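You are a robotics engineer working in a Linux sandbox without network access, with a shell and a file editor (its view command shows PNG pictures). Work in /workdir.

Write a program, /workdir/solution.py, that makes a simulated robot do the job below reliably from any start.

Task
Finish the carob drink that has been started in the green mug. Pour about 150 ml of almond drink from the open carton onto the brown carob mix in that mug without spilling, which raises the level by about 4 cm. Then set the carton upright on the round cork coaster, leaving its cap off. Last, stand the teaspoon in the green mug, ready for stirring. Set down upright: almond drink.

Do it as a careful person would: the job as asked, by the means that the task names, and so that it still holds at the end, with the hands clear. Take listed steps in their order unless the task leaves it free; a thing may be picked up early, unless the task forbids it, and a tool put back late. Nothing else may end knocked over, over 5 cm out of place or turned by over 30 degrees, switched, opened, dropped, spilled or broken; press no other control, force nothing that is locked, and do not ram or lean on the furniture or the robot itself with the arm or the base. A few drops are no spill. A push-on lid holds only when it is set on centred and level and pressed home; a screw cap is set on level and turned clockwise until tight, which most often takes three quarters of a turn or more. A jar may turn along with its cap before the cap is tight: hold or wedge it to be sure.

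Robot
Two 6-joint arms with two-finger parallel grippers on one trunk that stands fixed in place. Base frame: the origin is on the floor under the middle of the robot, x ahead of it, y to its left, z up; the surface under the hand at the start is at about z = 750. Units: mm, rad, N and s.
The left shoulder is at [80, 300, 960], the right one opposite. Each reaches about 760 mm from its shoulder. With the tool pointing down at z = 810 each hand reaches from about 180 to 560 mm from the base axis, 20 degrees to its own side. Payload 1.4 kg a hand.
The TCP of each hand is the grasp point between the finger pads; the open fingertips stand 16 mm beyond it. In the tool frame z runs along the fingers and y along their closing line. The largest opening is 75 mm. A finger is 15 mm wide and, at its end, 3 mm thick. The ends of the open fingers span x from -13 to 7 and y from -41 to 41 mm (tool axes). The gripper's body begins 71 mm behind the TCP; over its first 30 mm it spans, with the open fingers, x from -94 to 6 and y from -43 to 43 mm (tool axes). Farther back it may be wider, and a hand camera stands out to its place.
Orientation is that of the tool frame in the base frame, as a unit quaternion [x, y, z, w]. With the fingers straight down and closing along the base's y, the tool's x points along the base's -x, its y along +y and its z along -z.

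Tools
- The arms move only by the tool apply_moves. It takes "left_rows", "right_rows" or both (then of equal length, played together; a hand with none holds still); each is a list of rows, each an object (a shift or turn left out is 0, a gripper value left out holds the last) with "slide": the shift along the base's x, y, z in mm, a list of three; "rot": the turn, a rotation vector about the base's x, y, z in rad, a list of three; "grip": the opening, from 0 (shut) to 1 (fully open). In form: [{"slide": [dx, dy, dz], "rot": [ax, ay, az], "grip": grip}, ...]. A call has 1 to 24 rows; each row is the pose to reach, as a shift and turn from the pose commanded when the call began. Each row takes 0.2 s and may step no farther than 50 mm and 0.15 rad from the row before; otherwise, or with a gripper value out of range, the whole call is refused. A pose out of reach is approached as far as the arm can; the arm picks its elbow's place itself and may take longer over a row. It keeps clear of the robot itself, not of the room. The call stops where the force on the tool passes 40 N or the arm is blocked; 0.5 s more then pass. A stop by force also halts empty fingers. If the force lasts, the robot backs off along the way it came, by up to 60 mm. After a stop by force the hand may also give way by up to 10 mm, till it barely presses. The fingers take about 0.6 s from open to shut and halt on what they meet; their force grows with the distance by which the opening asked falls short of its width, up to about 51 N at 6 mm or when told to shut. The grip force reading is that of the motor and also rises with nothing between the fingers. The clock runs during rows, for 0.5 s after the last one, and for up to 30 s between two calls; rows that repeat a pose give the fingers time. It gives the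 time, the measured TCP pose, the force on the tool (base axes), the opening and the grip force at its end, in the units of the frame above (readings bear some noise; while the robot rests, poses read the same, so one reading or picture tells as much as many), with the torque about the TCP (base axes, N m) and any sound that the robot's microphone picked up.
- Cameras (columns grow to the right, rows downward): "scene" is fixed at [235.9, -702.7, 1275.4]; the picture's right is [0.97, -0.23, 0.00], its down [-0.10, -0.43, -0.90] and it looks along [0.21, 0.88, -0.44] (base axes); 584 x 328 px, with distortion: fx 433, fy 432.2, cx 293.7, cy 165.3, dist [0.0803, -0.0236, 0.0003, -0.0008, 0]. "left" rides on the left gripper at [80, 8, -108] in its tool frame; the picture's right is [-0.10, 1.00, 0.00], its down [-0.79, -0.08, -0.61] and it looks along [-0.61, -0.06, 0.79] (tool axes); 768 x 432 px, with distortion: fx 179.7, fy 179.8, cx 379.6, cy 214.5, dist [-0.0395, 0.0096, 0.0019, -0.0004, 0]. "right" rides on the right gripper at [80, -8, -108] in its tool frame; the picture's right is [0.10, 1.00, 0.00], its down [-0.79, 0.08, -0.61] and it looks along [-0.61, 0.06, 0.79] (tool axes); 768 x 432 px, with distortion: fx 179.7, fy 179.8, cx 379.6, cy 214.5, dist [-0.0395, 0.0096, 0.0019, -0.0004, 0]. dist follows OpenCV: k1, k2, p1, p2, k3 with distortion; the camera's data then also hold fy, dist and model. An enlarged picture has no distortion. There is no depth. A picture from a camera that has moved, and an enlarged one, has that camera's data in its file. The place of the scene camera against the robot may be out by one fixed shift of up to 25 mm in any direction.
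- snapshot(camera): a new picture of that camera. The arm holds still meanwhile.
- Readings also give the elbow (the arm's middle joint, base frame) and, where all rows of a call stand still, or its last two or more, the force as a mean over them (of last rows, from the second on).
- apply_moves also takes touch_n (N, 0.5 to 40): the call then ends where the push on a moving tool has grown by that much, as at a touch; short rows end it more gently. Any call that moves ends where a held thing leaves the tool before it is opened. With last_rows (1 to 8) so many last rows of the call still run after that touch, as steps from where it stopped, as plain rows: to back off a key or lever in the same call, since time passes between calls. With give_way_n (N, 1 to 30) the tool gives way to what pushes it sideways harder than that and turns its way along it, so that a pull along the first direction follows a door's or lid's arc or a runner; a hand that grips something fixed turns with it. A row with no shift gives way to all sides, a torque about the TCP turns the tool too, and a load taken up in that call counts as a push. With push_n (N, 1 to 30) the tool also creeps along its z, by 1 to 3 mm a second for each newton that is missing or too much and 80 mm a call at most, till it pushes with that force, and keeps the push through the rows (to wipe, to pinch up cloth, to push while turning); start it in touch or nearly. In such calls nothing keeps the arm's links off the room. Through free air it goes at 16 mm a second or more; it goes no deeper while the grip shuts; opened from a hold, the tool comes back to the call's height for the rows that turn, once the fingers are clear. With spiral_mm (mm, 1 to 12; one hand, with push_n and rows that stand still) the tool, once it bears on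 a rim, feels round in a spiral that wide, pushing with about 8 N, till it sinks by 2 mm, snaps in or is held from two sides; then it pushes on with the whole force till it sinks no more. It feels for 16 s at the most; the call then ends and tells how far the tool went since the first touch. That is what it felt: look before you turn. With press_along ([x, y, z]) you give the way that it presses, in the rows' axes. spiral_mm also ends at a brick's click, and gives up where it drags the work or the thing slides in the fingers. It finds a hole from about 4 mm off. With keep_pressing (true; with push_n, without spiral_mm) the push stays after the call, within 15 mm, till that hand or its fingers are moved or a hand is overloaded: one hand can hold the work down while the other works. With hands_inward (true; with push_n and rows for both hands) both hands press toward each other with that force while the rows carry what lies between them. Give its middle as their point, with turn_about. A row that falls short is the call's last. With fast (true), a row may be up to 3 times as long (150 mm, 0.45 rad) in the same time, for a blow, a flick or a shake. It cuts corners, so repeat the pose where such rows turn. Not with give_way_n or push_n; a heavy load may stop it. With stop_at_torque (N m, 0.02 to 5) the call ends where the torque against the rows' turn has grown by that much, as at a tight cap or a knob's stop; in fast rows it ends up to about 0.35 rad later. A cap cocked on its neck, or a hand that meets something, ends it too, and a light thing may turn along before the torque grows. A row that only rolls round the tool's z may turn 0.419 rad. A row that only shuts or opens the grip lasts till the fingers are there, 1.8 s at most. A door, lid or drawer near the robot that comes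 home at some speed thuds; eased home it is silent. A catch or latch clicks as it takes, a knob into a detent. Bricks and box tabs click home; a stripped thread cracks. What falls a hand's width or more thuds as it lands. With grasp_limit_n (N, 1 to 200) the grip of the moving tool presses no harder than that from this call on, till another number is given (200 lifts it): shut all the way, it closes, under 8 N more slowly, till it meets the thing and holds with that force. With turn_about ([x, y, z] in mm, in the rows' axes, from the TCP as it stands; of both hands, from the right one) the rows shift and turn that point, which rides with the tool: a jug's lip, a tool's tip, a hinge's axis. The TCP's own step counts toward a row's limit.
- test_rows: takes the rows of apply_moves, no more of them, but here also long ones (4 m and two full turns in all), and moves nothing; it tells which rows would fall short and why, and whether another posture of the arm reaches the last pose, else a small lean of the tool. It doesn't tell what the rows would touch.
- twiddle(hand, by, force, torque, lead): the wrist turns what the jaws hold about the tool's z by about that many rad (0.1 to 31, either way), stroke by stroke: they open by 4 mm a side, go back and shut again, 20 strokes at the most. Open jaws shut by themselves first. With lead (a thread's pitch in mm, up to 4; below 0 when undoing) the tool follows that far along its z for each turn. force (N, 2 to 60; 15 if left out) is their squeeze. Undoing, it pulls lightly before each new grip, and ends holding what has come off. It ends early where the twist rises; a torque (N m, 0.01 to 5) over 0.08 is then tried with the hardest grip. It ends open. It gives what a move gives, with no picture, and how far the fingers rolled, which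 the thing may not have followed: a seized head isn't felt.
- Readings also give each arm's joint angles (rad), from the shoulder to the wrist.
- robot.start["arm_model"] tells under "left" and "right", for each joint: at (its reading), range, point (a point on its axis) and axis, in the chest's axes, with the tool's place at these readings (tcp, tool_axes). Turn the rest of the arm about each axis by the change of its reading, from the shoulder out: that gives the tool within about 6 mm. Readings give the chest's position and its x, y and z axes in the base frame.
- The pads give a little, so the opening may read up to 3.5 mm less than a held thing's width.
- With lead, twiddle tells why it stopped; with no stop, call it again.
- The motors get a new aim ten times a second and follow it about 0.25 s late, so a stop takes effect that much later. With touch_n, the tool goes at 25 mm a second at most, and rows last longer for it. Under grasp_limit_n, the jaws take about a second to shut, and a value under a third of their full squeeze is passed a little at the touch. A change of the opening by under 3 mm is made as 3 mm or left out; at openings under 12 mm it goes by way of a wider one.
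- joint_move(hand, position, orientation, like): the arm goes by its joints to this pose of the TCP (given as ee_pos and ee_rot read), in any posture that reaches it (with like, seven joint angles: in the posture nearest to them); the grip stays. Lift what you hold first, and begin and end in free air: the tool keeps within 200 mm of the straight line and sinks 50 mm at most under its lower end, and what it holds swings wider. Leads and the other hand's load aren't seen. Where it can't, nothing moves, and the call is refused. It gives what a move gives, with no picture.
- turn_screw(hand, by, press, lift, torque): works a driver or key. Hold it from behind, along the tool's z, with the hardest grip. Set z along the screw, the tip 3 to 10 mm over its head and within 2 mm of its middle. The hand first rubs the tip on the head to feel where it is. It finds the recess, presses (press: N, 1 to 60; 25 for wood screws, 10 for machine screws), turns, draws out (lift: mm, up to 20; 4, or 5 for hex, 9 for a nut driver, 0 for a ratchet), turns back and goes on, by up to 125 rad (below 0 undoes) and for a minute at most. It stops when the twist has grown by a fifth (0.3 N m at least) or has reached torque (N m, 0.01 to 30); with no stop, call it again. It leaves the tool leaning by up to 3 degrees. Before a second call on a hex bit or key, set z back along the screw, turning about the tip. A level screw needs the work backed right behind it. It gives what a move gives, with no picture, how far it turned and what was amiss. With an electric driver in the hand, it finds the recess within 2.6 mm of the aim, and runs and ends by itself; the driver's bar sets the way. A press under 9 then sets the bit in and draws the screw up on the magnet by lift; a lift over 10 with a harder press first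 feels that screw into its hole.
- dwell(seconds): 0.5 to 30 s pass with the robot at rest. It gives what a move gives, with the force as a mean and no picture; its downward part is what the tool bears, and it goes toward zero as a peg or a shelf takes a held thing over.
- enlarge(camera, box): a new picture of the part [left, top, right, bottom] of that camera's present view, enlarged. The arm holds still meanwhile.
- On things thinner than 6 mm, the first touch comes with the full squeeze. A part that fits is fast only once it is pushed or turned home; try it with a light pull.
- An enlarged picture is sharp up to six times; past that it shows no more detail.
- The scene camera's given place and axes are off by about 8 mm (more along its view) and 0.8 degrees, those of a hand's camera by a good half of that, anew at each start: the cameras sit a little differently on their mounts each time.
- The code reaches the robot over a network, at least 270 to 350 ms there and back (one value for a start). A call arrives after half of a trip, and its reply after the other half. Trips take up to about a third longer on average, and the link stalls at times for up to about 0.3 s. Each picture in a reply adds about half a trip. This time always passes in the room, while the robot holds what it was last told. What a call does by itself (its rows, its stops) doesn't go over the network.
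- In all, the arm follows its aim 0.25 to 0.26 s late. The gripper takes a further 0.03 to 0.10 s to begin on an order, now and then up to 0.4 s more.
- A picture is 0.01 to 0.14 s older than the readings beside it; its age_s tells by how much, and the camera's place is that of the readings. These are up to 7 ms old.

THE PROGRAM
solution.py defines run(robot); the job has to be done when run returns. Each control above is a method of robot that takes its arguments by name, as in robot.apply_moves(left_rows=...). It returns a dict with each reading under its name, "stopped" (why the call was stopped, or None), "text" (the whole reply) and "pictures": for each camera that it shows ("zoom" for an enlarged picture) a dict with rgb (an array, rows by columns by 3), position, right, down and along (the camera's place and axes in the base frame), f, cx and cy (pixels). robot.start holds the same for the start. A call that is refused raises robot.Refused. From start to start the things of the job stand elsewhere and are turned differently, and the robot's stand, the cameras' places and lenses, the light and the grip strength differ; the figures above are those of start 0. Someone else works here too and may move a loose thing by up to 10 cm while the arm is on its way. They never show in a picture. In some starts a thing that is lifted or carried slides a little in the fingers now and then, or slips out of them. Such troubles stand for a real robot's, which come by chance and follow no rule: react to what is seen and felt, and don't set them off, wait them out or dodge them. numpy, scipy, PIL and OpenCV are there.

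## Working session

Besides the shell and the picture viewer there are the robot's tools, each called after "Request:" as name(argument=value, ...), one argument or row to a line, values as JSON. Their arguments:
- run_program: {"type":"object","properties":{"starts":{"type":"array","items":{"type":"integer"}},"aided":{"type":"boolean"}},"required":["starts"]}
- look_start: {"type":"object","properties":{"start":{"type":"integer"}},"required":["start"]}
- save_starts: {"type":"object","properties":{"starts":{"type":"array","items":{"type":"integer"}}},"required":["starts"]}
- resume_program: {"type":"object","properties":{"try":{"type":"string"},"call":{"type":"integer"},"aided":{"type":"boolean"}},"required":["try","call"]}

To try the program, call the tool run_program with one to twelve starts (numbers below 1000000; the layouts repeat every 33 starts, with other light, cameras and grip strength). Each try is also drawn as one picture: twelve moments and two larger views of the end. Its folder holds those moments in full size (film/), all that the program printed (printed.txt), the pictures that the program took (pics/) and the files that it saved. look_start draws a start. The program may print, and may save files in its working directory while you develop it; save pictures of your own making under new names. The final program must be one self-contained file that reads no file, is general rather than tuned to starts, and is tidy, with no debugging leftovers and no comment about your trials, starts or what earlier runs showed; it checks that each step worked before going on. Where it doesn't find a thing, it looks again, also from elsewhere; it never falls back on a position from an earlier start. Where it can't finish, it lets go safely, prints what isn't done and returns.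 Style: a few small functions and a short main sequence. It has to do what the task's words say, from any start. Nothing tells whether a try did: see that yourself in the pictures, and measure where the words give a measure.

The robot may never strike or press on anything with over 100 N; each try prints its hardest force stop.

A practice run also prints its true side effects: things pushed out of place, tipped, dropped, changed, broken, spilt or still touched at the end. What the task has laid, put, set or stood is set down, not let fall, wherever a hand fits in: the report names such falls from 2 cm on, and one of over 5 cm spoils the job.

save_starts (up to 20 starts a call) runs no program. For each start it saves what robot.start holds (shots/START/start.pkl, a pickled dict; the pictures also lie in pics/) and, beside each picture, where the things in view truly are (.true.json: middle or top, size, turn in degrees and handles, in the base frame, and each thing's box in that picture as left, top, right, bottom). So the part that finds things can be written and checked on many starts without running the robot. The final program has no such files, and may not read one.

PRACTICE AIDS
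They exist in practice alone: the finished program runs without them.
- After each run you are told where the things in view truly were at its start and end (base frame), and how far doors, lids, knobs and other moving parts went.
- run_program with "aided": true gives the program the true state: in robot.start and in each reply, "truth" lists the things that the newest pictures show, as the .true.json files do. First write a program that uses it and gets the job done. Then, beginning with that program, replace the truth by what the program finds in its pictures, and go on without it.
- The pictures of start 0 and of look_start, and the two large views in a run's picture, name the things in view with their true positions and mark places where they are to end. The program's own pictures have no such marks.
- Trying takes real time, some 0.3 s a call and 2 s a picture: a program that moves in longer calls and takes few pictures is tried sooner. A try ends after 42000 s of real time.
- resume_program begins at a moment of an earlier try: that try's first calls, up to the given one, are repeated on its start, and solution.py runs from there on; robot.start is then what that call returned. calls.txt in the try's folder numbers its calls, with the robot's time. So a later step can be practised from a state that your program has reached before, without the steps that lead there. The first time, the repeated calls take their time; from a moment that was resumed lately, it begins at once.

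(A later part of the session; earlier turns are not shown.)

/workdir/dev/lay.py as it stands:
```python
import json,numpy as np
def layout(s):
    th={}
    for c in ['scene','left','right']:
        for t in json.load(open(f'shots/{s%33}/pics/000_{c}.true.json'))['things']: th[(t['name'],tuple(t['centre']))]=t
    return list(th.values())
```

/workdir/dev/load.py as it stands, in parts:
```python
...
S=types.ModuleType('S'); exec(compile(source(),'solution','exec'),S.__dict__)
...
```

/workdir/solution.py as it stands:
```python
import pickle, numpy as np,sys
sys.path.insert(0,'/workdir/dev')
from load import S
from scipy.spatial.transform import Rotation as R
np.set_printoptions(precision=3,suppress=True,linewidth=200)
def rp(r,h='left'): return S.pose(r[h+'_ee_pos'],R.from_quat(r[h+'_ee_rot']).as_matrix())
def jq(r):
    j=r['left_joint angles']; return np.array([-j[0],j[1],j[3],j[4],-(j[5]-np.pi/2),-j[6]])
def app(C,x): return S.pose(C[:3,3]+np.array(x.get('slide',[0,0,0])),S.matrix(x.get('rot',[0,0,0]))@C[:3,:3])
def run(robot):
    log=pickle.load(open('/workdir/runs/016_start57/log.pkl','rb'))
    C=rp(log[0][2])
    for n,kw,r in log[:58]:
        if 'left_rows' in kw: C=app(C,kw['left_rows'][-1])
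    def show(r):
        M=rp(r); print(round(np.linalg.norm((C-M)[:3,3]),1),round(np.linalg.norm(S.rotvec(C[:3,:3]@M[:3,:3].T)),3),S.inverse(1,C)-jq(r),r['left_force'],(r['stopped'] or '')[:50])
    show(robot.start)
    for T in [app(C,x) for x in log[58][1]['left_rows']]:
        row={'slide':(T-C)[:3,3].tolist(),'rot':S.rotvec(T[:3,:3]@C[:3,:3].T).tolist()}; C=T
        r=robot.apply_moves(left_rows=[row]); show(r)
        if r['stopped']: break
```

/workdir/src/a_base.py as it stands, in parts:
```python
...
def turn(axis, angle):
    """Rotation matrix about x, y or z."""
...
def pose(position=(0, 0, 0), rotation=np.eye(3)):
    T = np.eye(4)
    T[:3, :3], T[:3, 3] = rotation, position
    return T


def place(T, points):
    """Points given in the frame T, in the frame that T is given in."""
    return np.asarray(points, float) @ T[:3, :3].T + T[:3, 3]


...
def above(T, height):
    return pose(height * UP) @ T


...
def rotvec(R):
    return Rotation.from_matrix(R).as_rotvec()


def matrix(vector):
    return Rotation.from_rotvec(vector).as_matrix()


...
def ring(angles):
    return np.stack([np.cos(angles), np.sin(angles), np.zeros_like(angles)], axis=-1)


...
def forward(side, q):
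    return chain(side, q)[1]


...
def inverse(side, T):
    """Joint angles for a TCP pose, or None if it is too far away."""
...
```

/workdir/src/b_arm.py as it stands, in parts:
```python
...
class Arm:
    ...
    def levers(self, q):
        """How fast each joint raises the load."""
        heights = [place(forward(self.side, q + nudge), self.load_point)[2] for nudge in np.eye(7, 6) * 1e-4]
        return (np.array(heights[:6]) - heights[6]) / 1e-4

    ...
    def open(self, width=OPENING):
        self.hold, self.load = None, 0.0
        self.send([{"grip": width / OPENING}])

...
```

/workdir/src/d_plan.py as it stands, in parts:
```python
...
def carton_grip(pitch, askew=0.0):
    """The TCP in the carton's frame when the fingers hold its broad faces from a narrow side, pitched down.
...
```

```bash
cd /workdir; cat > dev/fric.py <<'E'
import sys,glob,pickle; sys.path.insert(0,'/workdir/dev')
from load import *
from scipy.spatial.transform import Rotation as R
np.set_printoptions(precision=3,suppress=True,linewidth=200)
def rp(r,h='left'): return S.pose(r[h+'_ee_pos'],R.from_quat(r[h+'_ee_rot']).as_matrix())
def jq(r):
    j=r['left_joint angles']; return np.array([-j[0],j[1],j[3],j[4],-(j[5]-np.pi/2),-j[6]])
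def app(C,x): return S.pose(C[:3,3]+np.array(x.get('slide',[0,0,0])),S.matrix(x.get('rot',[0,0,0]))@C[:3,:3])
def data(run):
    log=pickle.load(open(run+'/log.pkl','rb')); C=rp(log[0][2]); out=[]; last=log[0][2]; lost=False
    a=S.Arm.__new__(S.Arm); a.side=1; a.load_point=S.place(np.linalg.inv(S.carton_grip(0.31)),S.CARTON_MIDDLE)
    for i,(n,kw,r) in enumerate(log):
        if n!='apply_moves' or 'left_rows' not in kw: continue
        Cs=[C]+[app(C,x) for x in kw['left_rows']]; C=Cs[-1]; M=rp(r); qs=[S.inverse(1,c) for c in Cs]
        lost|=bool(r['stopped']) or any(q is None for q in qs) or np.linalg.norm((C-M)[:3,3])>100 or (r['left_grip_width']>70 and np.linalg.norm(S.rotvec(C[:3,:3]@M[:3,:3].T))>0.1)
        if not lost:
            q=jq(r); back=qs[max(len(qs)-4,0)]
            out.append(dict(i=i,dev=qs[-1]-q,dir=qs[-1]-back,moved=q-jq(last),lev=a.levers(q),held=50<r['left_grip_width']<65 and r['left_force'][2]<-1.5 and np.linalg.norm((C-M)[:3,3])>25,q=q,F=r['left_force']))
        if lost and r['left_grip_width']>70: C=M; lost=False
        last=r
    return out
if __name__=='__main__':
  for run in sorted(glob.glob('runs/016_*'))+['runs/014_start0','runs/014_start4']:
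    D=data(run); E=[d for d in D if not d['held'] and np.abs(d['dev']).max()<0.05]; H=[d for d in D if d['held']]
    s=''
    for j in range(6):
        p=[d['dev'][j] for d in E if d['dir'][j]>0.03]; m=[d['dev'][j] for d in E if d['dir'][j]<-0.03]; s+=f' {np.median(p)-np.median(m):.3f}' if p and m else '   -  '
    print(run,'empty band',s)
    for j in (1,2,3,4,5):
        up=[round(d['dev'][j]/(S.SOFTNESS[j]*d['lev'][j]),1).item() for d in H if d['dir'][j]*np.sign(d['lev'][j])>0.015 and d['moved'][j]*np.sign(d['lev'][j])>0.005 and abs(d['lev'][j])>60]
        dn=[round(d['dev'][j]/(S.SOFTNESS[j]*d['lev'][j]),1).item() for d in H if d['dir'][j]*np.sign(d['lev'][j])<-0.015 and d['moved'][j]*np.sign(d['lev'][j])<-0.005 and abs(d['lev'][j])>60]
        if up or dn: print('   joint',j,'up',up[:8],'down',dn[:8],'unit',np.median([abs(S.SOFTNESS[j]*d['lev'][j]) for d in H]).round(4))
E
python3 dev/fric.py 2>&1 | grep -v Warn
```

```text
runs/016_start11 empty band  0.001 0.018 -0.001 0.006 0.012 0.009
   joint 1 up [9.3, 8.8, 4.1, 2.4] down [-1.6, -1.3, -1.0, -1.6, -2.1, -2.6, -3.7, 1.2] unit 0.0048
   joint 2 up [10.4, 8.9, 9.3, 8.8, 9.5] down [] unit 0.0052
   joint 3 up [7.2, 7.9, 7.6, 8.2, 9.1, 8.9, 6.4, 6.7] down [3.2, 6.5, 5.1, 5.4, 4.4] unit 0.0156
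   joint 4 up [11.0, 10.9, 10.1, 10.5, 10.4, 9.5, 9.8, 10.2] down [] unit 0.0059
   joint 5 up [6.3, 7.2, 6.9, 6.2, 6.6, 5.6, 5.5, 5.4] down [] unit 0.0061
runs/016_start46 empty band  0.007 0.018 0.016 0.014 0.007 0.014
   joint 1 up [13.2, 12.0, 9.8, 8.3] down [4.6, 4.5, 4.9, 4.1, 4.6, 4.9, 5.2, 4.8] unit 0.005
   joint 2 up [6.6, 6.1, 7.1, 7.6, 5.5] down [2.9, 3.4] unit 0.0049
   joint 3 up [7.4, 7.7, 7.9, 8.8, 8.9, 8.0, 8.7, 10.1] down [6.5, 6.5, 5.3, 6.3, 3.6] unit 0.0123
   joint 4 up [8.1, 8.2, 7.6, 9.0, 8.0, 8.3, 7.6, 8.1] down [4.8, 4.2] unit 0.008
   joint 5 up [7.4, 7.2, 7.1, 6.9, 6.8, 5.6, 5.9, 6.1] down [] unit 0.0065
runs/016_start50 empty band  0.009 0.017 0.025 0.023 0.017 0.006
   joint 1 up [9.8, 10.3, 9.1, 11.1] down [6.0, 6.2] unit 0.0041
   joint 2 up [5.7, 6.2, 4.9, 5.2, 5.1, 4.6] down [] unit 0.0058
   joint 3 up [] down [6.4, 6.8, 6.9, 6.9, 7.0, 7.4] unit 0.0202
runs/016_start53 empty band  0.009 0.018 0.011 0.008 0.015 0.009
   joint 1 up [10.9, 8.1, 8.4] down [6.5, 6.4, 6.4, 4.5, 6.0, 5.3, 2.5, 2.8] unit 0.0033
   joint 2 up [8.4, 10.0, 8.6, 3.8, 5.0] down [3.9, 3.4, 2.9] unit 0.0044
   joint 3 up [8.3, 7.7, 7.6, 9.1, 10.2, 9.7, 10.0, 8.4] down [5.1, 4.7] unit 0.0114
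   joint 4 up [8.0, 8.1, 6.6, 7.0, 6.5, 7.3, 7.2, 6.9] down [4.0] unit 0.0089
   joint 5 up [8.1, 8.4, 7.6, 7.0, 6.5, 5.5, 6.3] down [] unit 0.0055
runs/016_start57 empty band  0.009 0.027 0.009 0.011 0.018 0.008
   joint 1 up [12.0, 10.9, 8.5, 9.5, 10.7, 9.4, 8.8, 10.6] down [6.4, 4.7, 6.8, 4.8, 4.7, 4.4, 3.9, 3.3] unit 0.0062
   joint 2 up [8.4, 8.0, 9.5, 7.5, 6.0, 8.3, 6.8, 4.9] down [1.7] unit 0.0058
   joint 3 up [7.0, 9.5, 10.1, 10.2, 7.4] down [8.4, 7.5, 6.7, 6.5, 5.2, 6.0, 8.4, 6.5] unit 0.0167
   joint 5 up [12.8, 12.9, 13.1, 12.1, 12.4, 12.2, 11.1, 10.3] down [] unit 0.005
runs/016_start59 empty band  0.006 0.017 0.020 0.007 0.007 0.006
   joint 1 up [9.7, 10.6, 8.4, 8.7] down [4.7, 4.0, 4.0, 4.3, 4.5, 4.5, 4.9, 3.4] unit 0.0048
   joint 2 up [5.4, 7.5, 7.0, 6.3, 6.7] down [] unit 0.0052
   joint 3 up [6.2, 7.5, 7.8, 7.5, 8.1, 7.9, 6.0, 6.6] down [5.9, 4.8, 6.0, 4.7, 5.0, 3.7] unit 0.0158
   joint 4 up [7.8, 8.7, 7.3, 7.4, 7.1, 6.3, 6.4, 5.5] down [] unit 0.0055
   joint 5 up [7.4, 6.6, 7.5, 6.5, 5.9, 4.8, 5.8, 5.0] down [] unit 0.0052
runs/016_start62 empty band  0.008 0.013 0.019 0.018 0.015 0.007
   joint 1 up [11.2, 11.3, 10.3, 9.5, 9.6] down [6.1, 5.9, 6.1, 5.9, 5.4, 5.5, 6.3, 6.3] unit 0.005
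   joint 2 up [8.2, 8.3, 8.8, 8.0, 7.1] down [4.9, 3.5] unit 0.0052
   joint 3 up [9.4, 8.6, 9.5, 9.7, 9.3, 9.1, 8.2, 7.7] down [9.4, 8.5, 7.9, 8.1, 6.2, 7.0, 5.5] unit 0.0158
   joint 4 up [6.8, 9.9, 9.8, 9.0, 9.8, 9.6, 9.5, 7.3] down [] unit 0.006
   joint 5 up [8.8, 8.8, 9.3, 8.9, 9.0, 7.5, 7.4, 8.4] down [] unit 0.0061
runs/016_start67 empty band  0.007 0.020 0.018 0.014 0.013 0.016
   joint 1 up [12.5, 13.9, 12.9, 11.2, 11.6] down [6.2, 3.8] unit 0.005
   joint 2 up [11.4, 6.5, 8.4, 7.4, 7.6, 7.1, 8.4] down [] unit 0.0059
   joint 3 up [] down [7.4, 6.0, 6.1] unit 0.0183
   joint 4 up [9.2] down [] unit 0.0023
runs/014_start0 empty band  0.004 0.016 0.018 0.012 0.015 0.012
   joint 1 up [10.3, 10.7, 9.6, 8.6] down [5.6, 6.0, 6.4, 5.3, 5.6, 4.8, 5.5, 6.8] unit 0.0039
   joint 2 up [8.6, 8.3, 7.5, 6.3, 6.7] down [4.3, 4.1] unit 0.0046
   joint 3 up [9.4, 9.1, 9.3, 9.0, 9.8, 10.2, 9.3, 9.3] down [7.6, 6.7, 6.1] unit 0.0147
   joint 4 up [8.0, 8.6, 8.5, 8.5, 8.3, 8.3, 8.3, 8.4] down [] unit 0.007
   joint 5 up [9.1, 8.5, 7.8, 8.4, 7.8, 7.2, 7.2, 7.1] down [] unit 0.0059
runs/014_start4 empty band  0.007 0.017 0.020 0.012 0.012 0.015
   joint 1 up [12.7, 11.3, 10.7, 10.1] down [6.5, 6.2, 6.3, 5.6, 6.7, 6.2, 5.9, 7.3] unit 0.0043
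   joint 2 up [7.6, 9.0, 8.2, 9.3, 9.2] down [5.2, 4.7] unit 0.0048
   joint 3 up [9.2, 10.0, 10.4, 10.6, 9.8, 9.1, 10.0, 10.8] down [8.4, 7.6, 9.0, 8.9, 8.3, 6.8] unit 0.0155
   joint 4 up [7.7, 10.1, 9.7, 8.9, 10.6, 9.4, 8.8] down [] unit 0.006
   joint 5 up [8.7, 9.3, 8.5, 9.4, 9.2, 8.8, 9.6, 9.5] down [] unit 0.0062
```

```bash
cd /workdir; cat > dev/exp_head.py <<'E'
import pickle, numpy as np,sys
sys.path.insert(0,'/workdir/dev')
from load import S
from fric import rp,jq,app
np.set_printoptions(precision=3,suppress=True,linewidth=200)
class X:
    def __init__(s,robot,run,call):
        s.robot=robot; s.log=pickle.load(open(f'/workdir/runs/{run}/log.pkl','rb')); s.C=rp(s.log[0][2]); lost=False
        for n,kw,r in s.log[:call+1]:
            if 'left_rows' in kw:
                s.C=app(s.C,kw['left_rows'][-1]); lost|=bool(r['stopped'])
                if lost and r['left_grip_width']>70: s.C=rp(r); lost=False
        s.show(robot.start)
    def show(s,r):
        M=rp(r); s.r=r; print(round(np.linalg.norm((s.C-M)[:3,3]),1),round(np.linalg.norm(S.rotvec(s.C[:3,:3]@M[:3,:3].T)),3),S.inverse(1,s.C)-jq(r),r['left_ee_pos'],r['left_force'],(r['stopped'] or '')[:50])
    def go(s,Ts,**kw):
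        r=s.robot.apply_moves(left_rows=[{'slide':(T-s.C)[:3,3].tolist(),'rot':S.rotvec(T[:3,:3]@s.C[:3,:3].T).tolist()} for T in Ts],**kw); s.C=Ts[-1]; s.show(r); return not r['stopped']
    def poses(s,call): return [app(s.C,x) for x in s.log[call][1]['left_rows']]
E
cat dev/exp_head.py - > solution.py <<'E'
def run(robot):
    x=X(robot,'016_start67',65)
    print([ (np.array(a['slide']),np.array(a['rot'])) for a in (x.log[66][1]['left_rows'][-1],x.log[85][1]['left_rows'][-1])])
    P=x.poses(66)
    if not x.go(P+[P[-1]]*5): return
    for k in range(8):
        if not x.go([S.above(x.C,-6)]): return
    for k in range(8):
        if not x.go([S.above(x.C,8)]): return
E
```

```text
(no output)
```

Request:
resume_program(
  try="016_start67",
  call=65,
)

```text
start 67: the program ran to its end; ended at 131 s after 2 calls; force stops 0; side effects: almond carton is still touched; picture: runs/019_start67/film.png
truly, at the start (base frame, mm): almond drink carton middle [458.0, 281.0, 851.0], turned 74.0 degrees; mug middle [454.0, -22.0, 797.0], turned -81.0 degrees; coaster middle [587.0, 56.0, 753.0], turned 23.0 degrees; teaspoon middle [406.0, -255.0, 757.0], turned -28.0 degrees; lid middle [450.0, 370.0, 755.0], turned -90.0 degrees; kitchen scale tare button middle [572.0, 491.0, 769.0], slid to -0.0 (shut 0.0, open 2.0); small dish middle [735.0, -341.0, 763.0], turned -90.0 degrees; napkin middle [661.0, -526.0, 752.0], its own corners [[589.0, -441.0, 751.0], [586.0, -453.0, 752.0], [594.0, -450.0, 753.0], [596.0, -449.0, 755.0]], 27% lying open; lid middle [735.0, 279.0, 849.0], turned -75.0 degrees; carob jar middle [735.0, 279.0, 801.0], turned -75.0 degrees; kitchen scale middle [655.0, 550.0, 759.0], turned -87.0 degrees
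truly, at the end (base frame, mm): almond drink carton middle [526.0, 142.0, 852.0], turned -40.0 degrees; mug middle [454.0, -22.0, 797.0], turned -81.0 degrees; coaster middle [587.0, 56.0, 753.0], turned 22.0 degrees; teaspoon middle [406.0, -255.0, 757.0], turned -28.0 degrees; lid middle [735.0, 279.0, 849.0], turned -75.0 degrees; lid middle [450.0, 370.0, 755.0], turned -90.0 degrees; carob jar middle [735.0, 279.0, 801.0], turned -75.0 degrees; small dish middle [775.0, 44.0, 763.0], turned -90.0 degrees; painted mug middle [850.0, -94.0, 801.0], turned -90.0 degrees; kitchen scale middle [655.0, 550.0, 759.0], turned -87.0 degrees
truly, parts that move: kitchen scale tare button slides from 0 (shut) to 2 (open) mm: -0 at the start, -0 to -0 on the way, -0 at the end
5.1 0.011 [ 0.002  0.01   0.003 -0.005 -0.008  0.002] [520.7, 139.7, 881.0] [0.7, -1.7, 1.9] 
[(array([23.94 , -7.082, 95.734]), array([-0.048, -0.257, -0.018])), (array([24.181, -7.015, 94.89 ]), array([-0.047, -0.256, -0.017]))]
81.8 0.251 [-0.001 -0.067 -0.047 -0.137  0.013  0.003] [521.4, 141.6, 894.1] [0.2, 0.2, -11.0] 
89.6 0.298 [ 0.    -0.056 -0.046 -0.193  0.018  0.005] [516.5, 143.1, 881.5] [-0.4, 0.6, 0.2] stopped in row 1 (left hand): the arm was blocked;
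```

```bash
cd /workdir; cat dev/exp_head.py - > solution.py <<'E'
def run(robot):
    x=X(robot,'016_start67',65)
    P=x.poses(66); P+=[S.above(P[-1],h) for h in (20,40,60,80)]
    def t(): print('     true',[(k['centre'],k['tilt']) for k in x.r['truth'] if 'carton' in k['name']])
    if not x.go(P+[P[-1]]*5): return
    for k in range(8):
        if not x.go([S.above(x.C,-6)]): return
    for k in range(8):
        if not x.go([S.above(x.C,8)]): return
E
```

```text
(no output)
```

Request:
resume_program(
  try="016_start67",
  call=65,
)

```text
start 67: the program ran to its end; ended at 133 s after 3 calls; force stops 0; side effects: almond carton is still touched; picture: runs/020_start67/film.png
truly, at the start (base frame, mm): almond drink carton middle [458.0, 281.0, 851.0], turned 74.0 degrees; mug middle [454.0, -22.0, 797.0], turned -81.0 degrees; coaster middle [587.0, 56.0, 753.0], turned 23.0 degrees; teaspoon middle [406.0, -255.0, 757.0], turned -28.0 degrees; lid middle [450.0, 370.0, 755.0], turned -90.0 degrees; kitchen scale tare button middle [572.0, 491.0, 769.0], slid to -0.0 (shut 0.0, open 2.0); small dish middle [735.0, -341.0, 763.0], turned -90.0 degrees; napkin middle [661.0, -526.0, 752.0], its own corners [[589.0, -441.0, 751.0], [586.0, -453.0, 752.0], [594.0, -450.0, 753.0], [596.0, -449.0, 755.0]], 27% lying open; lid middle [735.0, 279.0, 849.0], turned -75.0 degrees; carob jar middle [735.0, 279.0, 801.0], turned -75.0 degrees; kitchen scale middle [655.0, 550.0, 759.0], turned -87.0 degrees
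truly, at the end (base frame, mm): almond drink carton middle [508.0, 146.0, 882.0], turned -40.0 degrees; mug middle [454.0, -22.0, 797.0], turned -81.0 degrees; coaster middle [587.0, 56.0, 753.0], turned 22.0 degrees; teaspoon middle [406.0, -255.0, 757.0], turned -28.0 degrees; lid middle [735.0, 279.0, 849.0], turned -75.0 degrees; carob jar middle [735.0, 279.0, 801.0], turned -75.0 degrees; small dish middle [775.0, 44.0, 763.0], turned -90.0 degrees; painted mug middle [850.0, -94.0, 801.0], turned -90.0 degrees; kitchen scale middle [655.0, 550.0, 759.0], turned -87.0 degrees
truly, parts that move: kitchen scale tare button slides from 0 (shut) to 2 (open) mm: -0 at the start, -0 to -0 on the way, -0 at the end; syrup bottle flip lid turns from 0 (shut) to 150 (open) degrees: -0 at the start, -0 to -0 on the way, -0 at the end
5.1 0.012 [ 0.002  0.01   0.003 -0.005 -0.008  0.002] [520.4, 139.8, 881.0] [2.0, -0.6, 1.3] 
83.6 0.255 [-0.001 -0.06  -0.053 -0.14   0.011  0.003] [527.3, 140.2, 970.6] [-0.4, -0.3, -10.6] 
77.7 0.253 [-0.001 -0.048 -0.04  -0.164  0.011  0.003] [527.5, 140.3, 970.7] [5.2, -1.5, -7.1] 
131.7 0.453 [ 0.    -0.073 -0.058 -0.318  0.03   0.005] [504.0, 146.8, 915.5] [-0.8, -0.5, -6.1] stopped in row 1 (left hand): the arm was blocked;
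```

```bash
cd /workdir; cat dev/exp_head.py - > solution.py <<'E'
def run(robot):
    x=X(robot,'016_start67',65)
    P=x.poses(66); P+=[S.above(P[-1],h) for h in (20,40,60,80)]
    if not x.go(P+[P[-1]]*5): return
    def dq(*d): return x.go([S.forward(1,S.inverse(1,x.C)+np.array([0,*d,0,0]))])
    for d in [(0,0,0)]*3+[(0.01,0,0),(0.01,0,0),(0,0.01,0),(0,0.01,0),(0.01,0,0),(0,0,0.01),(0,0,0.01),(0,0,0)]+[(0,0,-0.006)]*14:
        if not dq(*d): return
E
```

```text
(no output)
```

Request:
resume_program(
  try="016_start67",
  call=65,
)

```text
start 67: the program ran to its end; ended at 135 s after 5 calls; force stops 0; side effects: almond carton is still touched; picture: runs/021_start67/film.png
truly, at the start (base frame, mm): almond drink carton middle [458.0, 281.0, 851.0], turned 74.0 degrees; mug middle [454.0, -22.0, 797.0], turned -81.0 degrees; coaster middle [587.0, 56.0, 753.0], turned 23.0 degrees; teaspoon middle [406.0, -255.0, 757.0], turned -28.0 degrees; lid middle [450.0, 370.0, 755.0], turned -90.0 degrees; kitchen scale tare button middle [572.0, 491.0, 769.0], slid to -0.0 (shut 0.0, open 2.0); small dish middle [735.0, -341.0, 763.0], turned -90.0 degrees; napkin middle [661.0, -526.0, 752.0], its own corners [[589.0, -441.0, 751.0], [586.0, -453.0, 752.0], [594.0, -450.0, 753.0], [596.0, -449.0, 755.0]], 27% lying open; lid middle [735.0, 279.0, 849.0], turned -75.0 degrees; carob jar middle [735.0, 279.0, 801.0], turned -75.0 degrees; kitchen scale middle [655.0, 550.0, 759.0], turned -87.0 degrees
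truly, at the end (base frame, mm): almond drink carton middle [507.0, 147.0, 882.0], turned -40.0 degrees; mug middle [454.0, -22.0, 797.0], turned -81.0 degrees; coaster middle [587.0, 56.0, 753.0], turned 22.0 degrees; teaspoon middle [406.0, -255.0, 757.0], turned -28.0 degrees; lid middle [735.0, 279.0, 849.0], turned -75.0 degrees; carob jar middle [735.0, 279.0, 801.0], turned -75.0 degrees; small dish middle [775.0, 44.0, 763.0], turned -90.0 degrees; painted mug middle [850.0, -94.0, 801.0], turned -90.0 degrees; kitchen scale middle [655.0, 550.0, 759.0], turned -87.0 degrees
truly, parts that move: kitchen scale tare button slides from 0 (shut) to 2 (open) mm: -0 at the start, -0 to -0 on the way, -0 at the end; syrup bottle flip lid turns from 0 (shut) to 150 (open) degrees: -0 at the start, -0 to -0 on the way, -0 at the end
5.1 0.012 [ 0.002  0.01   0.003 -0.005 -0.008  0.002] [520.4, 139.8, 881.0] [2.0, -0.6, 1.3] 
83.4 0.253 [ 0.    -0.057 -0.055 -0.142  0.016  0.002] [527.1, 140.3, 970.9] [-0.8, 0.1, -10.5] 
83.2 0.255 [ 0.    -0.057 -0.053 -0.142  0.016  0.002] [527.2, 140.2, 971.1] [-0.8, -0.5, -11.1] 
83.0 0.253 [ 0.    -0.057 -0.053 -0.142  0.016  0.002] [527.2, 140.2, 971.3] [-1.3, 0.2, -11.5] 
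82.9 0.253 [ 0.    -0.057 -0.053 -0.142  0.016  0.002] [527.3, 140.2, 971.4] [-1.2, 0.5, -11.8] 
139.6 0.455 [ 0.    -0.082 -0.083 -0.287  0.035  0.003] [502.5, 147.7, 915.2] [0.8, 0.1, -4.6] stopped in row 1 (left hand): the arm was blocked;
```

```bash
cd /workdir; cat dev/exp_head.py - > solution.py <<'E'
def run(robot):
    x=X(robot,'016_start67',65)
    P=x.poses(66); P+=[S.above(P[-1],h) for h in (20,40,60,80,100,120)]
    if not x.go(P+[P[-1]]*5): return
    C0=x.C; q0=S.inverse(1,C0)
    def to(q): return x.go([S.forward(1,p) for p in np.linspace(S.inverse(1,x.C),q,14)[1:]]+[S.forward(1,q)]*2)
    def probe():
        q=S.inverse(1,x.C)
        for d in ([0,0.03,0.02,0.035,0,0],[0,0.04,0.03,0.05,0,0],[0,0.06,0.05,0.08,0,0]):
            if not x.go([S.forward(1,q+np.array(d))]): return False
        return True
    for back,pitch in ((0.4,0.7),(0.4,0.55),(0.4,0.4),(0.4,0.25),(0.4,0.1),(0.4,0),(0.2,0)):
        T=S.pose(C0[:3,3]-back*250*S.ring(np.array(q0[0]))+[0,0,20],C0[:3,:3]@S.turn('y',pitch))
        print(back,pitch)
        if not (to(S.inverse(1,T)) and probe()): return
E
```

```text
(no output)
```

Request:
resume_program(
  try="016_start67",
  call=65,
)

```text
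start 67: the program ran to its end; ended at 131 s after 1 calls; force stops 0; side effects: almond carton is still touched; picture: runs/022_start67/film.png
truly, at the start (base frame, mm): almond drink carton middle [458.0, 281.0, 851.0], turned 74.0 degrees; mug middle [454.0, -22.0, 797.0], turned -81.0 degrees; coaster middle [587.0, 56.0, 753.0], turned 23.0 degrees; teaspoon middle [406.0, -255.0, 757.0], turned -28.0 degrees; lid middle [450.0, 370.0, 755.0], turned -90.0 degrees; kitchen scale tare button middle [572.0, 491.0, 769.0], slid to -0.0 (shut 0.0, open 2.0); small dish middle [735.0, -341.0, 763.0], turned -90.0 degrees; napkin middle [661.0, -526.0, 752.0], its own corners [[589.0, -441.0, 751.0], [586.0, -453.0, 752.0], [594.0, -450.0, 753.0], [596.0, -449.0, 755.0]], 27% lying open; lid middle [735.0, 279.0, 849.0], turned -75.0 degrees; carob jar middle [735.0, 279.0, 801.0], turned -75.0 degrees; kitchen scale middle [655.0, 550.0, 759.0], turned -87.0 degrees
truly, at the end (base frame, mm): almond drink carton middle [513.0, 145.0, 919.0], turned -40.0 degrees; mug middle [454.0, -22.0, 797.0], turned -81.0 degrees; coaster middle [587.0, 56.0, 753.0], turned 22.0 degrees; teaspoon middle [406.0, -255.0, 757.0], turned -28.0 degrees; lid middle [735.0, 279.0, 849.0], turned -75.0 degrees; carob jar middle [735.0, 279.0, 801.0], turned -75.0 degrees; small dish middle [775.0, 44.0, 763.0], turned -90.0 degrees; kitchen scale tare button middle [572.0, 491.0, 769.0], slid to -0.0 (shut 0.0, open 2.0); painted mug middle [850.0, -94.0, 801.0], turned -90.0 degrees
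truly, parts that move: kitchen scale tare button slides from 0 (shut) to 2 (open) mm: -0 at the start, -0 to -0 on the way, -0 at the end
5.1 0.012 [ 0.002  0.01   0.003 -0.005 -0.008  0.002] [520.4, 139.8, 881.0] [2.0, -0.6, 1.3] 
143.3 0.463 [ 0.    -0.093 -0.082 -0.285  0.03   0.003] [509.6, 146.1, 953.7] [-0.5, 0.3, -6.0] stopped in row 16 (left hand): the arm was blocked
```

```bash
cd /workdir; cat dev/exp_head.py - > solution.py <<'E'
def run(robot):
    x=X(robot,'016_start67',65)
    P=x.poses(66); P+=[S.above(P[-1],h) for h in (30,60,90,120)]
    C0=P[-1]; q0=S.inverse(1,C0)
    def to(q): return x.go(P+[S.forward(1,p) for p in np.linspace(S.inverse(1,P[-1] if P else x.C),q,12)[1:]]+[S.forward(1,q)]*2)
    def probe():
        q=S.inverse(1,x.C)
        for d in ([0,0.02,0.02,0.02,0,0],[0,0.03,0.03,0.02,0,0],[0,0.06,0.05,-0.06,0,0]):
            if not x.go([S.forward(1,q+np.array(d))]): return False
        return True
    for back,pitch in ((0.4,0.7),(0.4,0.55),(0.4,0.4),(0.4,0.25),(0.4,0.1),(0.4,0),(0.2,0)):
        T=S.pose(C0[:3,3]-back*250*S.ring(np.array(q0[0]))+[0,0,20],C0[:3,:3]@S.turn('y',pitch))
        print(back,pitch)
        if not to(S.inverse(1,T)): return
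        P=[]
        if not probe(): return
E
```

```text
(no output)
```

Request:
resume_program(
  try="016_start67",
  call=65,
)

```text
start 67: the program ran to its end; ended at 166 s after 21 calls; force stops 0; side effects: almond carton is still touched; picture: runs/023_start67/film.png
truly, at the start (base frame, mm): almond drink carton middle [458.0, 281.0, 851.0], turned 74.0 degrees; mug middle [454.0, -22.0, 797.0], turned -81.0 degrees; coaster middle [587.0, 56.0, 753.0], turned 23.0 degrees; teaspoon middle [406.0, -255.0, 757.0], turned -28.0 degrees; lid middle [450.0, 370.0, 755.0], turned -90.0 degrees; kitchen scale tare button middle [572.0, 491.0, 769.0], slid to -0.0 (shut 0.0, open 2.0); small dish middle [735.0, -341.0, 763.0], turned -90.0 degrees; napkin middle [661.0, -526.0, 752.0], its own corners [[589.0, -441.0, 751.0], [586.0, -453.0, 752.0], [594.0, -450.0, 753.0], [596.0, -449.0, 755.0]], 27% lying open; lid middle [735.0, 279.0, 849.0], turned -75.0 degrees; carob jar middle [735.0, 279.0, 801.0], turned -75.0 degrees; kitchen scale middle [655.0, 550.0, 759.0], turned -87.0 degrees
truly, at the end (base frame, mm): almond drink carton middle [420.0, 164.0, 952.0], turned -39.0 degrees; mug middle [454.0, -22.0, 797.0], turned -81.0 degrees; coaster middle [587.0, 56.0, 753.0], turned 22.0 degrees; teaspoon middle [406.0, -255.0, 757.0], turned -28.0 degrees; lid middle [735.0, 279.0, 849.0], turned -75.0 degrees; carob jar middle [735.0, 279.0, 801.0], turned -75.0 degrees; small dish middle [775.0, 44.0, 763.0], turned -90.0 degrees
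truly, parts that move: kitchen scale tare button slides from 0 (shut) to 2 (open) mm: -0 at the start, -0 to -0 on the way, -0 at the end
5.1 0.012 [ 0.002  0.01   0.003 -0.005 -0.008  0.002] [520.4, 139.8, 881.0] [2.0, -0.6, 1.3] 
0.4 0.7
46.0 0.158 [-0.    -0.047 -0.043 -0.068 -0.001  0.009] [433.7, 158.5, 1068.3] [4.9, -0.6, -6.4] 
32.8 0.121 [-0.002 -0.028 -0.027 -0.067 -0.002  0.007] [429.5, 159.8, 1064.2] [1.3, 0.2, -6.1] 
31.2 0.116 [-0.    -0.024 -0.027 -0.063 -0.002  0.009] [428.8, 159.8, 1058.5] [-5.3, 1.2, -9.2] 
32.9 0.125 [-0.004 -0.029 -0.02  -0.075 -0.002  0.007] [444.1, 155.7, 1048.8] [1.6, -0.3, -3.1] 
0.4 0.55
48.3 0.18 [ 0.005 -0.051 -0.021 -0.106  0.014  0.002] [431.8, 159.4, 1066.5] [4.2, -1.2, -4.4] 
41.0 0.148 [ 0.005 -0.031 -0.029 -0.088  0.012  0.004] [427.2, 160.5, 1055.4] [-3.6, -1.2, -8.6] 
39.1 0.142 [ 0.003 -0.028 -0.028 -0.088  0.011  0.002] [426.6, 160.9, 1049.8] [-1.9, 0.0, -7.4] 
42.1 0.155 [ 0.005 -0.031 -0.021 -0.102  0.011  0.004] [439.0, 156.6, 1040.4] [0.9, -0.6, -5.4] 
0.4 0.4
56.8 0.203 [ 0.001 -0.05  -0.029 -0.122  0.015  0.002] [431.1, 159.9, 1057.9] [4.6, -1.6, -5.5] 
48.5 0.17 [ 0.005 -0.028 -0.034 -0.107  0.017  0.002] [425.6, 160.8, 1047.3] [4.5, -0.6, -4.9] 
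46.0 0.162 [ 0.001 -0.022 -0.032 -0.105  0.017  0.004] [425.1, 161.6, 1042.1] [-1.2, -0.2, -4.8] 
50.1 0.18 [ 0.003 -0.029 -0.028 -0.12   0.013  0.004] [435.7, 158.1, 1032.7] [2.8, 0.1, -3.5] 
0.4 0.25
63.6 0.222 [ 0.003 -0.05  -0.031 -0.142  0.024 -0.002] [431.8, 160.2, 1050.7] [4.3, -1.9, -5.2] 
54.7 0.19 [ 0.003 -0.03  -0.035 -0.122  0.023  0.004] [427.5, 160.7, 1039.6] [-2.6, 0.3, -7.7] 
49.7 0.178 [ 0.001 -0.025 -0.029 -0.122  0.023  0.004] [427.6, 161.2, 1036.5] [0.2, -0.1, -4.6] 
56.2 0.202 [ 0.001 -0.027 -0.031 -0.141  0.023  0.002] [435.2, 159.5, 1026.0] [-1.1, -1.0, -4.8] 
0.4 0.1
68.4 0.24 [ 0.001 -0.052 -0.03  -0.16   0.022 -0.002] [434.9, 159.3, 1045.1] [4.2, -2.4, -6.4] 
60.0 0.209 [-0.    -0.032 -0.036 -0.14   0.024 -0.   ] [430.9, 161.0, 1033.0] [-3.0, -0.7, -7.8] 
56.7 0.2 [ 0.003 -0.026 -0.035 -0.138  0.025 -0.   ] [429.2, 160.3, 1028.3] [-3.2, 0.5, -7.4] 
60.5 0.215 [ 0.005 -0.027 -0.036 -0.152  0.024 -0.002] [435.8, 158.3, 1020.8] [-2.3, 0.9, -8.1] 
0.4 0
130.4 0.468 [ 0.004 -0.08  -0.063 -0.324  0.046 -0.005] [415.1, 165.5, 986.2] [-1.4, 0.9, -5.8] stopped in row 13 (left hand): the arm was blocked
```

```bash
cd /workdir; cat dev/exp_head.py - > solution.py <<'E'
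def run(robot):
    x=X(robot,'016_start67',65)
    P=x.poses(66); P+=[S.above(P[-1],h) for h in (20,40,60,80)]
    if not x.go(P): return
    def dq(*d): return x.go([S.forward(1,S.inverse(1,x.C)+np.array([*d,0,0]))])
    for d in [(0,0,0,0)]*8+[(0,-0.006,0,0)]*4+[(0.05,0,0,0),(-0.05,0,0,0)]*3+[(0.003,0,0,0),(-0.003,0,0,0)]*3:
        if not dq(*d): return
E
```

```text
(no output)
```

Request:
resume_program(
  try="016_start67",
  call=65,
)

```text
start 67: the program ran to its end; ended at 141 s after 11 calls; force stops 0; side effects: almond carton is still touched; picture: runs/024_start67/film.png
truly, at the start (base frame, mm): almond drink carton middle [458.0, 281.0, 851.0], turned 74.0 degrees; mug middle [454.0, -22.0, 797.0], turned -81.0 degrees; coaster middle [587.0, 56.0, 753.0], turned 23.0 degrees; teaspoon middle [406.0, -255.0, 757.0], turned -28.0 degrees; lid middle [450.0, 370.0, 755.0], turned -90.0 degrees; kitchen scale tare button middle [572.0, 491.0, 769.0], slid to -0.0 (shut 0.0, open 2.0); small dish middle [735.0, -341.0, 763.0], turned -90.0 degrees; napkin middle [661.0, -526.0, 752.0], its own corners [[589.0, -441.0, 751.0], [586.0, -453.0, 752.0], [594.0, -450.0, 753.0], [596.0, -449.0, 755.0]], 27% lying open; lid middle [735.0, 279.0, 849.0], turned -75.0 degrees; carob jar middle [735.0, 279.0, 801.0], turned -75.0 degrees; kitchen scale middle [655.0, 550.0, 759.0], turned -87.0 degrees
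truly, at the end (base frame, mm): almond drink carton middle [506.0, 147.0, 884.0], turned -40.0 degrees; mug middle [454.0, -22.0, 797.0], turned -81.0 degrees; coaster middle [587.0, 56.0, 753.0], turned 22.0 degrees; teaspoon middle [406.0, -255.0, 757.0], turned -28.0 degrees; lid middle [735.0, 279.0, 849.0], turned -75.0 degrees; carob jar middle [735.0, 279.0, 801.0], turned -75.0 degrees; small dish middle [775.0, 44.0, 763.0], turned -90.0 degrees; kitchen scale tare button middle [572.0, 491.0, 769.0], slid to -0.0 (shut 0.0, open 2.0); painted mug middle [850.0, -94.0, 801.0], turned -90.0 degrees; kitchen scale middle [655.0, 550.0, 759.0], turned -87.0 degrees
truly, parts that move: kitchen scale tare button slides from 0 (shut) to 2 (open) mm: -0 at the start, -0 to -0 on the way, -0 at the end; syrup bottle flip lid turns from 0 (shut) to 150 (open) degrees: -0 at the start, -0 to -0 on the way, -0 at the end
5.1 0.012 [ 0.002  0.01   0.003 -0.005 -0.008  0.002] [520.4, 139.8, 881.0] [2.0, -0.6, 1.3] 
83.7 0.255 [-0.001 -0.06  -0.053 -0.14   0.011  0.003] [527.4, 140.5, 970.5] [-5.1, 0.1, -10.6] 
83.5 0.255 [-0.001 -0.06  -0.053 -0.14   0.011  0.003] [527.4, 140.2, 970.7] [-1.3, -0.1, -11.0] 
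83.4 0.254 [-0.001 -0.06  -0.051 -0.142  0.011  0.003] [527.4, 140.2, 970.8] [-0.3, 0.1, -11.3] 
83.2 0.255 [-0.001 -0.06  -0.051 -0.142  0.011  0.003] [527.5, 140.2, 971.0] [1.1, -0.5, -11.2] 
82.9 0.255 [-0.001 -0.06  -0.051 -0.142  0.011  0.003] [527.5, 140.2, 971.3] [-0.2, -0.3, -9.9] 
82.8 0.253 [-0.001 -0.06  -0.051 -0.142  0.011  0.003] [527.6, 140.2, 971.4] [0.2, -0.1, -10.6] 
82.6 0.253 [-0.001 -0.06  -0.051 -0.142  0.011  0.003] [527.6, 140.2, 971.6] [-0.6, -0.7, -10.7] 
82.5 0.253 [-0.001 -0.058 -0.051 -0.142  0.011  0.003] [527.7, 140.2, 971.7] [-0.8, 0.3, -10.4] 
82.3 0.253 [-0.001 -0.058 -0.051 -0.142  0.011  0.003] [527.9, 140.2, 971.8] [1.2, -0.2, -11.8] 
85.0 0.264 [-0.001 -0.061 -0.049 -0.154  0.013  0.003] [526.9, 140.6, 972.1] [-0.3, -0.3, -10.8] 
146.5 0.478 [ 0.    -0.098 -0.077 -0.299  0.032  0.005] [502.6, 147.7, 918.0] [0.7, 0.2, -5.5] stopped in row 1 (left hand): the arm was blocked;
```

```bash
cd /workdir; cat dev/exp_head.py - > solution.py <<'E'
def run(robot):
    x=X(robot,'016_start67',65)
    P=x.poses(66); P+=[S.above(P[-1],h) for h in (30,60,90,120)]
    C0=P[-1]; q0=S.inverse(1,C0)
    def to(q): return x.go(P+[S.forward(1,p) for p in np.linspace(S.inverse(1,P[-1] if P else x.C),q,12)[1:]])
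    def dq(*d): return x.go([S.forward(1,S.inverse(1,x.C)+np.array([*d,0,0]))])
    for pitch in (0.6,0.5,0.4,0.3):
        T=S.pose(C0[:3,3]+115*S.ring(np.array(q0[0]))+[0,0,-20],C0[:3,:3]@S.turn('y',pitch))
        print(pitch)
        if not to(S.inverse(1,T)+[0,0.06,0.06,0,0,0]): return
        P=[]
        for d in [(0,-0.06,-0.06,0),(0,0.008,0,0),(0,0,0.008,0),(0,0.01,0.01,-0.01),(0,0.03,0.03,-0.04)]:
            if not dq(*d): return
E
```

```text
(no output)
```

Request:
resume_program(
  try="016_start67",
  call=65,
)

```text
start 67: the program crashed; ended at 127 s after 0 calls; force stops 0; side effects: almond carton is still touched; picture: runs/025_start67/film.png
truly, at the start (base frame, mm): almond drink carton middle [458.0, 281.0, 851.0], turned 74.0 degrees; mug middle [454.0, -22.0, 797.0], turned -81.0 degrees; coaster middle [587.0, 56.0, 753.0], turned 23.0 degrees; teaspoon middle [406.0, -255.0, 757.0], turned -28.0 degrees; lid middle [450.0, 370.0, 755.0], turned -90.0 degrees; kitchen scale tare button middle [572.0, 491.0, 769.0], slid to -0.0 (shut 0.0, open 2.0); small dish middle [735.0, -341.0, 763.0], turned -90.0 degrees; napkin middle [661.0, -526.0, 752.0], its own corners [[589.0, -441.0, 751.0], [586.0, -453.0, 752.0], [594.0, -450.0, 753.0], [596.0, -449.0, 755.0]], 27% lying open; lid middle [735.0, 279.0, 849.0], turned -75.0 degrees; carob jar middle [735.0, 279.0, 801.0], turned -75.0 degrees; kitchen scale middle [655.0, 550.0, 759.0], turned -87.0 degrees
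truly, at the end (base frame, mm): almond drink carton middle [531.0, 137.0, 851.0], turned -41.0 degrees; mug middle [454.0, -22.0, 797.0], turned -81.0 degrees; coaster middle [587.0, 56.0, 753.0], turned 22.0 degrees; teaspoon middle [406.0, -255.0, 757.0], turned -28.0 degrees; lid middle [735.0, 279.0, 849.0], turned -75.0 degrees; carob jar middle [735.0, 279.0, 801.0], turned -75.0 degrees; small dish middle [775.0, 44.0, 763.0], turned -90.0 degrees; painted mug middle [850.0, -94.0, 801.0], turned -90.0 degrees; kitchen scale middle [655.0, 550.0, 759.0], turned -87.0 degrees
truly, parts that move: kitchen scale tare button slides from 0 (shut) to 2 (open) mm: -0 at the start, -0 to -0 on the way, -0 at the end
5.1 0.012 [ 0.002  0.01   0.003 -0.005 -0.008  0.002] [520.4, 139.8, 881.0] [2.0, -0.6, 1.3] 
0.6
Traceback (most recent call last):
  File "solution.py", line 28, in run
    if not to(S.inverse(1,T)+[0,0.06,0.06,0,0,0]): return
              ~~~~~~~~~~~~~~^~~~~~~~~~~~~~~~~~~~
TypeError: unsupported operand type(s) for +: 'NoneType' and 'list'
```

```bash
cd /workdir; cat dev/exp_head.py - > solution.py <<'E'
def run(robot):
    x=X(robot,'016_start67',65)
    P=x.poses(66); P+=[S.above(P[-1],h) for h in (30,60,90,120)]
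    def to(q): return x.go(P+[S.forward(1,p) for p in np.linspace(S.inverse(1,P[-1] if P else x.C),q,14)[1:]])
    def dq(*d): return x.go([S.forward(1,S.inverse(1,x.C)+np.array([*d,0,0]))])
    for pitch in (0.95,0.85,0.7,0.55):
        q=np.array([-0.19,0.75,1.0,np.pi/2+pitch-1.75-0.17,0.1,0.0])
        print(pitch)
        if not to(q+[0,0.04,0.04,0,0,0]): return
        P=[]
        for d in [(0,-0.02,-0.02,0),(0,-0.02,-0.02,0),(0,0.008,0,0),(0,0,0.008,0),(0,0.01,0.01,-0.01),(0,0.03,0.03,-0.04)]:
            if not dq(*d): return
E
cd dev; python3 -c "
from load import *
for p in (0.95,0.55): print(S.forward(1,np.array([-0.19,0.79,1.04,np.pi/2+p-1.75-0.17,0.1,0.0]))[:3,3])"
```

```text
[628.96183852 173.67080827 930.8355301 ]
[699.81310084 160.04470501 995.28452076]
```

Request:
resume_program(
  try="016_start67",
  call=65,
)

```text
start 67: the program ran to its end; ended at 165 s after 24 calls; force stops 0; side effects: almond carton is still touched; picture: runs/026_start67/film.png
truly, at the start (base frame, mm): almond drink carton middle [458.0, 281.0, 851.0], turned 74.0 degrees; mug middle [454.0, -22.0, 797.0], turned -81.0 degrees; coaster middle [587.0, 56.0, 753.0], turned 23.0 degrees; teaspoon middle [406.0, -255.0, 757.0], turned -28.0 degrees; lid middle [450.0, 370.0, 755.0], turned -90.0 degrees; kitchen scale tare button middle [572.0, 491.0, 769.0], slid to -0.0 (shut 0.0, open 2.0); small dish middle [735.0, -341.0, 763.0], turned -90.0 degrees; napkin middle [661.0, -526.0, 752.0], its own corners [[589.0, -441.0, 751.0], [586.0, -453.0, 752.0], [594.0, -450.0, 753.0], [596.0, -449.0, 755.0]], 27% lying open; lid middle [735.0, 279.0, 849.0], turned -75.0 degrees; carob jar middle [735.0, 279.0, 801.0], turned -75.0 degrees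; kitchen scale middle [655.0, 550.0, 759.0], turned -87.0 degrees
truly, at the end (base frame, mm): almond drink carton middle [656.0, 175.0, 859.0], turned -15.0 degrees; mug middle [454.0, -22.0, 797.0], turned -81.0 degrees; coaster middle [587.0, 56.0, 753.0], turned 22.0 degrees; teaspoon middle [406.0, -255.0, 757.0], turned -28.0 degrees; lid middle [735.0, 279.0, 849.0], turned -75.0 degrees; carob jar middle [735.0, 279.0, 801.0], turned -75.0 degrees; small dish middle [775.0, 44.0, 763.0], turned -90.0 degrees; syrup bottle flip lid middle [975.0, 124.0, 921.0], turned to -0.0 degrees (shut 0.0, open 150.0); syrup bottle middle [975.0, 124.0, 833.0], turned -96.0 degrees; painted mug middle [850.0, -94.0, 801.0], turned -90.0 degrees; kitchen scale tare button middle [572.0, 491.0, 769.0], slid to -0.0 (shut 0.0, open 2.0); lid middle [980.0, 19.0, 844.0], turned -80.0 degrees; spice jar middle [980.0, 19.0, 800.0], turned -80.0 degrees; lid middle [950.0, 434.0, 859.0], turned -82.0 degrees; kitchen scale middle [655.0, 550.0, 759.0], turned -87.0 degrees; almonds jar middle [950.0, 434.0, 806.0], turned -82.0 degrees
truly, parts that move: kitchen scale tare button slides from 0 (shut) to 2 (open) mm: -0 at the start, -0 to -0 on the way, -0 at the end; syrup bottle flip lid turns from 0 (shut) to 150 (open) degrees: -0 at the start, -0 to -0 on the way, -0 at the end
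5.1 0.012 [ 0.002  0.01   0.003 -0.005 -0.008  0.002] [520.4, 139.8, 881.0] [2.0, -0.6, 1.3] 
0.95
45.4 0.121 [-0.002 -0.032 -0.049 -0.041  0.004 -0.01 ] [608.0, 179.9, 891.0] [-10.0, 2.0, -8.1] 
53.2 0.14 [ 0.    -0.049 -0.041 -0.05   0.009 -0.005] [612.7, 178.7, 901.1] [-13.8, 2.1, -10.8] 
61.4 0.159 [ 0.    -0.067 -0.035 -0.059  0.011 -0.003] [617.2, 178.1, 911.1] [-11.4, 1.6, -11.6] 
55.4 0.145 [-0.002 -0.059 -0.031 -0.053  0.011 -0.005] [619.0, 178.1, 912.3] [8.2, -1.4, -5.5] 
53.1 0.144 [ 0.    -0.059 -0.025 -0.059  0.014 -0.003] [617.4, 178.2, 911.7] [10.5, -1.4, -6.6] 
47.8 0.136 [-0.002 -0.051 -0.02  -0.063  0.013 -0.005] [617.6, 178.5, 909.2] [1.4, 0.1, -6.3] 
40.1 0.118 [ 0.    -0.033 -0.025 -0.06   0.013 -0.005] [618.1, 178.1, 894.9] [1.3, 0.1, -4.0] 
0.85
53.6 0.156 [ 0.    -0.046 -0.028 -0.08   0.011 -0.005] [625.1, 177.0, 896.7] [2.7, -0.2, -7.3] 
67.6 0.175 [-0.003 -0.066 -0.041 -0.068  0.011 -0.005] [629.8, 177.1, 900.8] [-11.2, 2.1, -12.1] 
76.7 0.194 [ 0.    -0.076 -0.051 -0.068  0.013 -0.003] [632.5, 175.2, 911.1] [-1.3, 0.2, -10.0] 
69.0 0.181 [ 0.    -0.066 -0.042 -0.073  0.013 -0.005] [633.3, 174.8, 914.3] [8.7, -0.9, -8.0] 
65.3 0.171 [ 0.    -0.068 -0.032 -0.073  0.013 -0.005] [634.1, 175.1, 914.2] [6.1, -1.9, -7.3] 
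61.1 0.161 [ 0.    -0.058 -0.034 -0.068  0.013 -0.005] [633.8, 175.1, 910.4] [8.3, -2.0, -5.6] 
48.6 0.143 [ 0.    -0.035 -0.029 -0.081  0.013 -0.003] [633.5, 174.9, 901.5] [-7.4, 1.6, -7.8] 
0.7
64.8 0.184 [ 0.    -0.046 -0.039 -0.099  0.013 -0.005] [649.7, 171.5, 909.1] [3.1, 0.4, -7.3] 
80.2 0.211 [-0.003 -0.064 -0.052 -0.094  0.011 -0.005] [652.7, 172.8, 913.4] [2.8, -0.9, -9.6] 
89.6 0.227 [-0.002 -0.083 -0.049 -0.094  0.011 -0.005] [657.5, 171.3, 923.5] [-9.3, 2.7, -12.8] 
83.9 0.215 [ 0.    -0.075 -0.047 -0.094  0.011 -0.005] [658.1, 170.7, 924.4] [-6.5, 0.9, -11.8] 
80.5 0.207 [-0.003 -0.075 -0.039 -0.092  0.009 -0.005] [658.3, 171.4, 924.2] [-7.8, 1.3, -9.7] 
72.8 0.196 [-0.002 -0.065 -0.033 -0.099  0.009 -0.005] [658.2, 170.7, 923.7] [6.0, -1.2, -7.8] 
60.9 0.173 [-0.002 -0.04  -0.038 -0.092  0.011 -0.002] [659.5, 170.9, 912.6] [-4.6, 0.9, -6.2] 
0.55
76.0 0.213 [-0.002 -0.05  -0.04  -0.124  0.011 -0.005] [672.8, 167.9, 924.7] [-5.8, 0.9, -7.4] 
91.1 0.237 [ 0.    -0.068 -0.055 -0.115  0.011 -0.005] [676.0, 167.0, 929.9] [-9.1, 2.0, -11.6] 
153.0 0.41 [ 0.    -0.126 -0.072 -0.214  0.016 -0.005] [656.3, 171.8, 893.6] [0.0, 0.2, -5.3] stopped in row 1 (left hand): the arm was blocked;
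```

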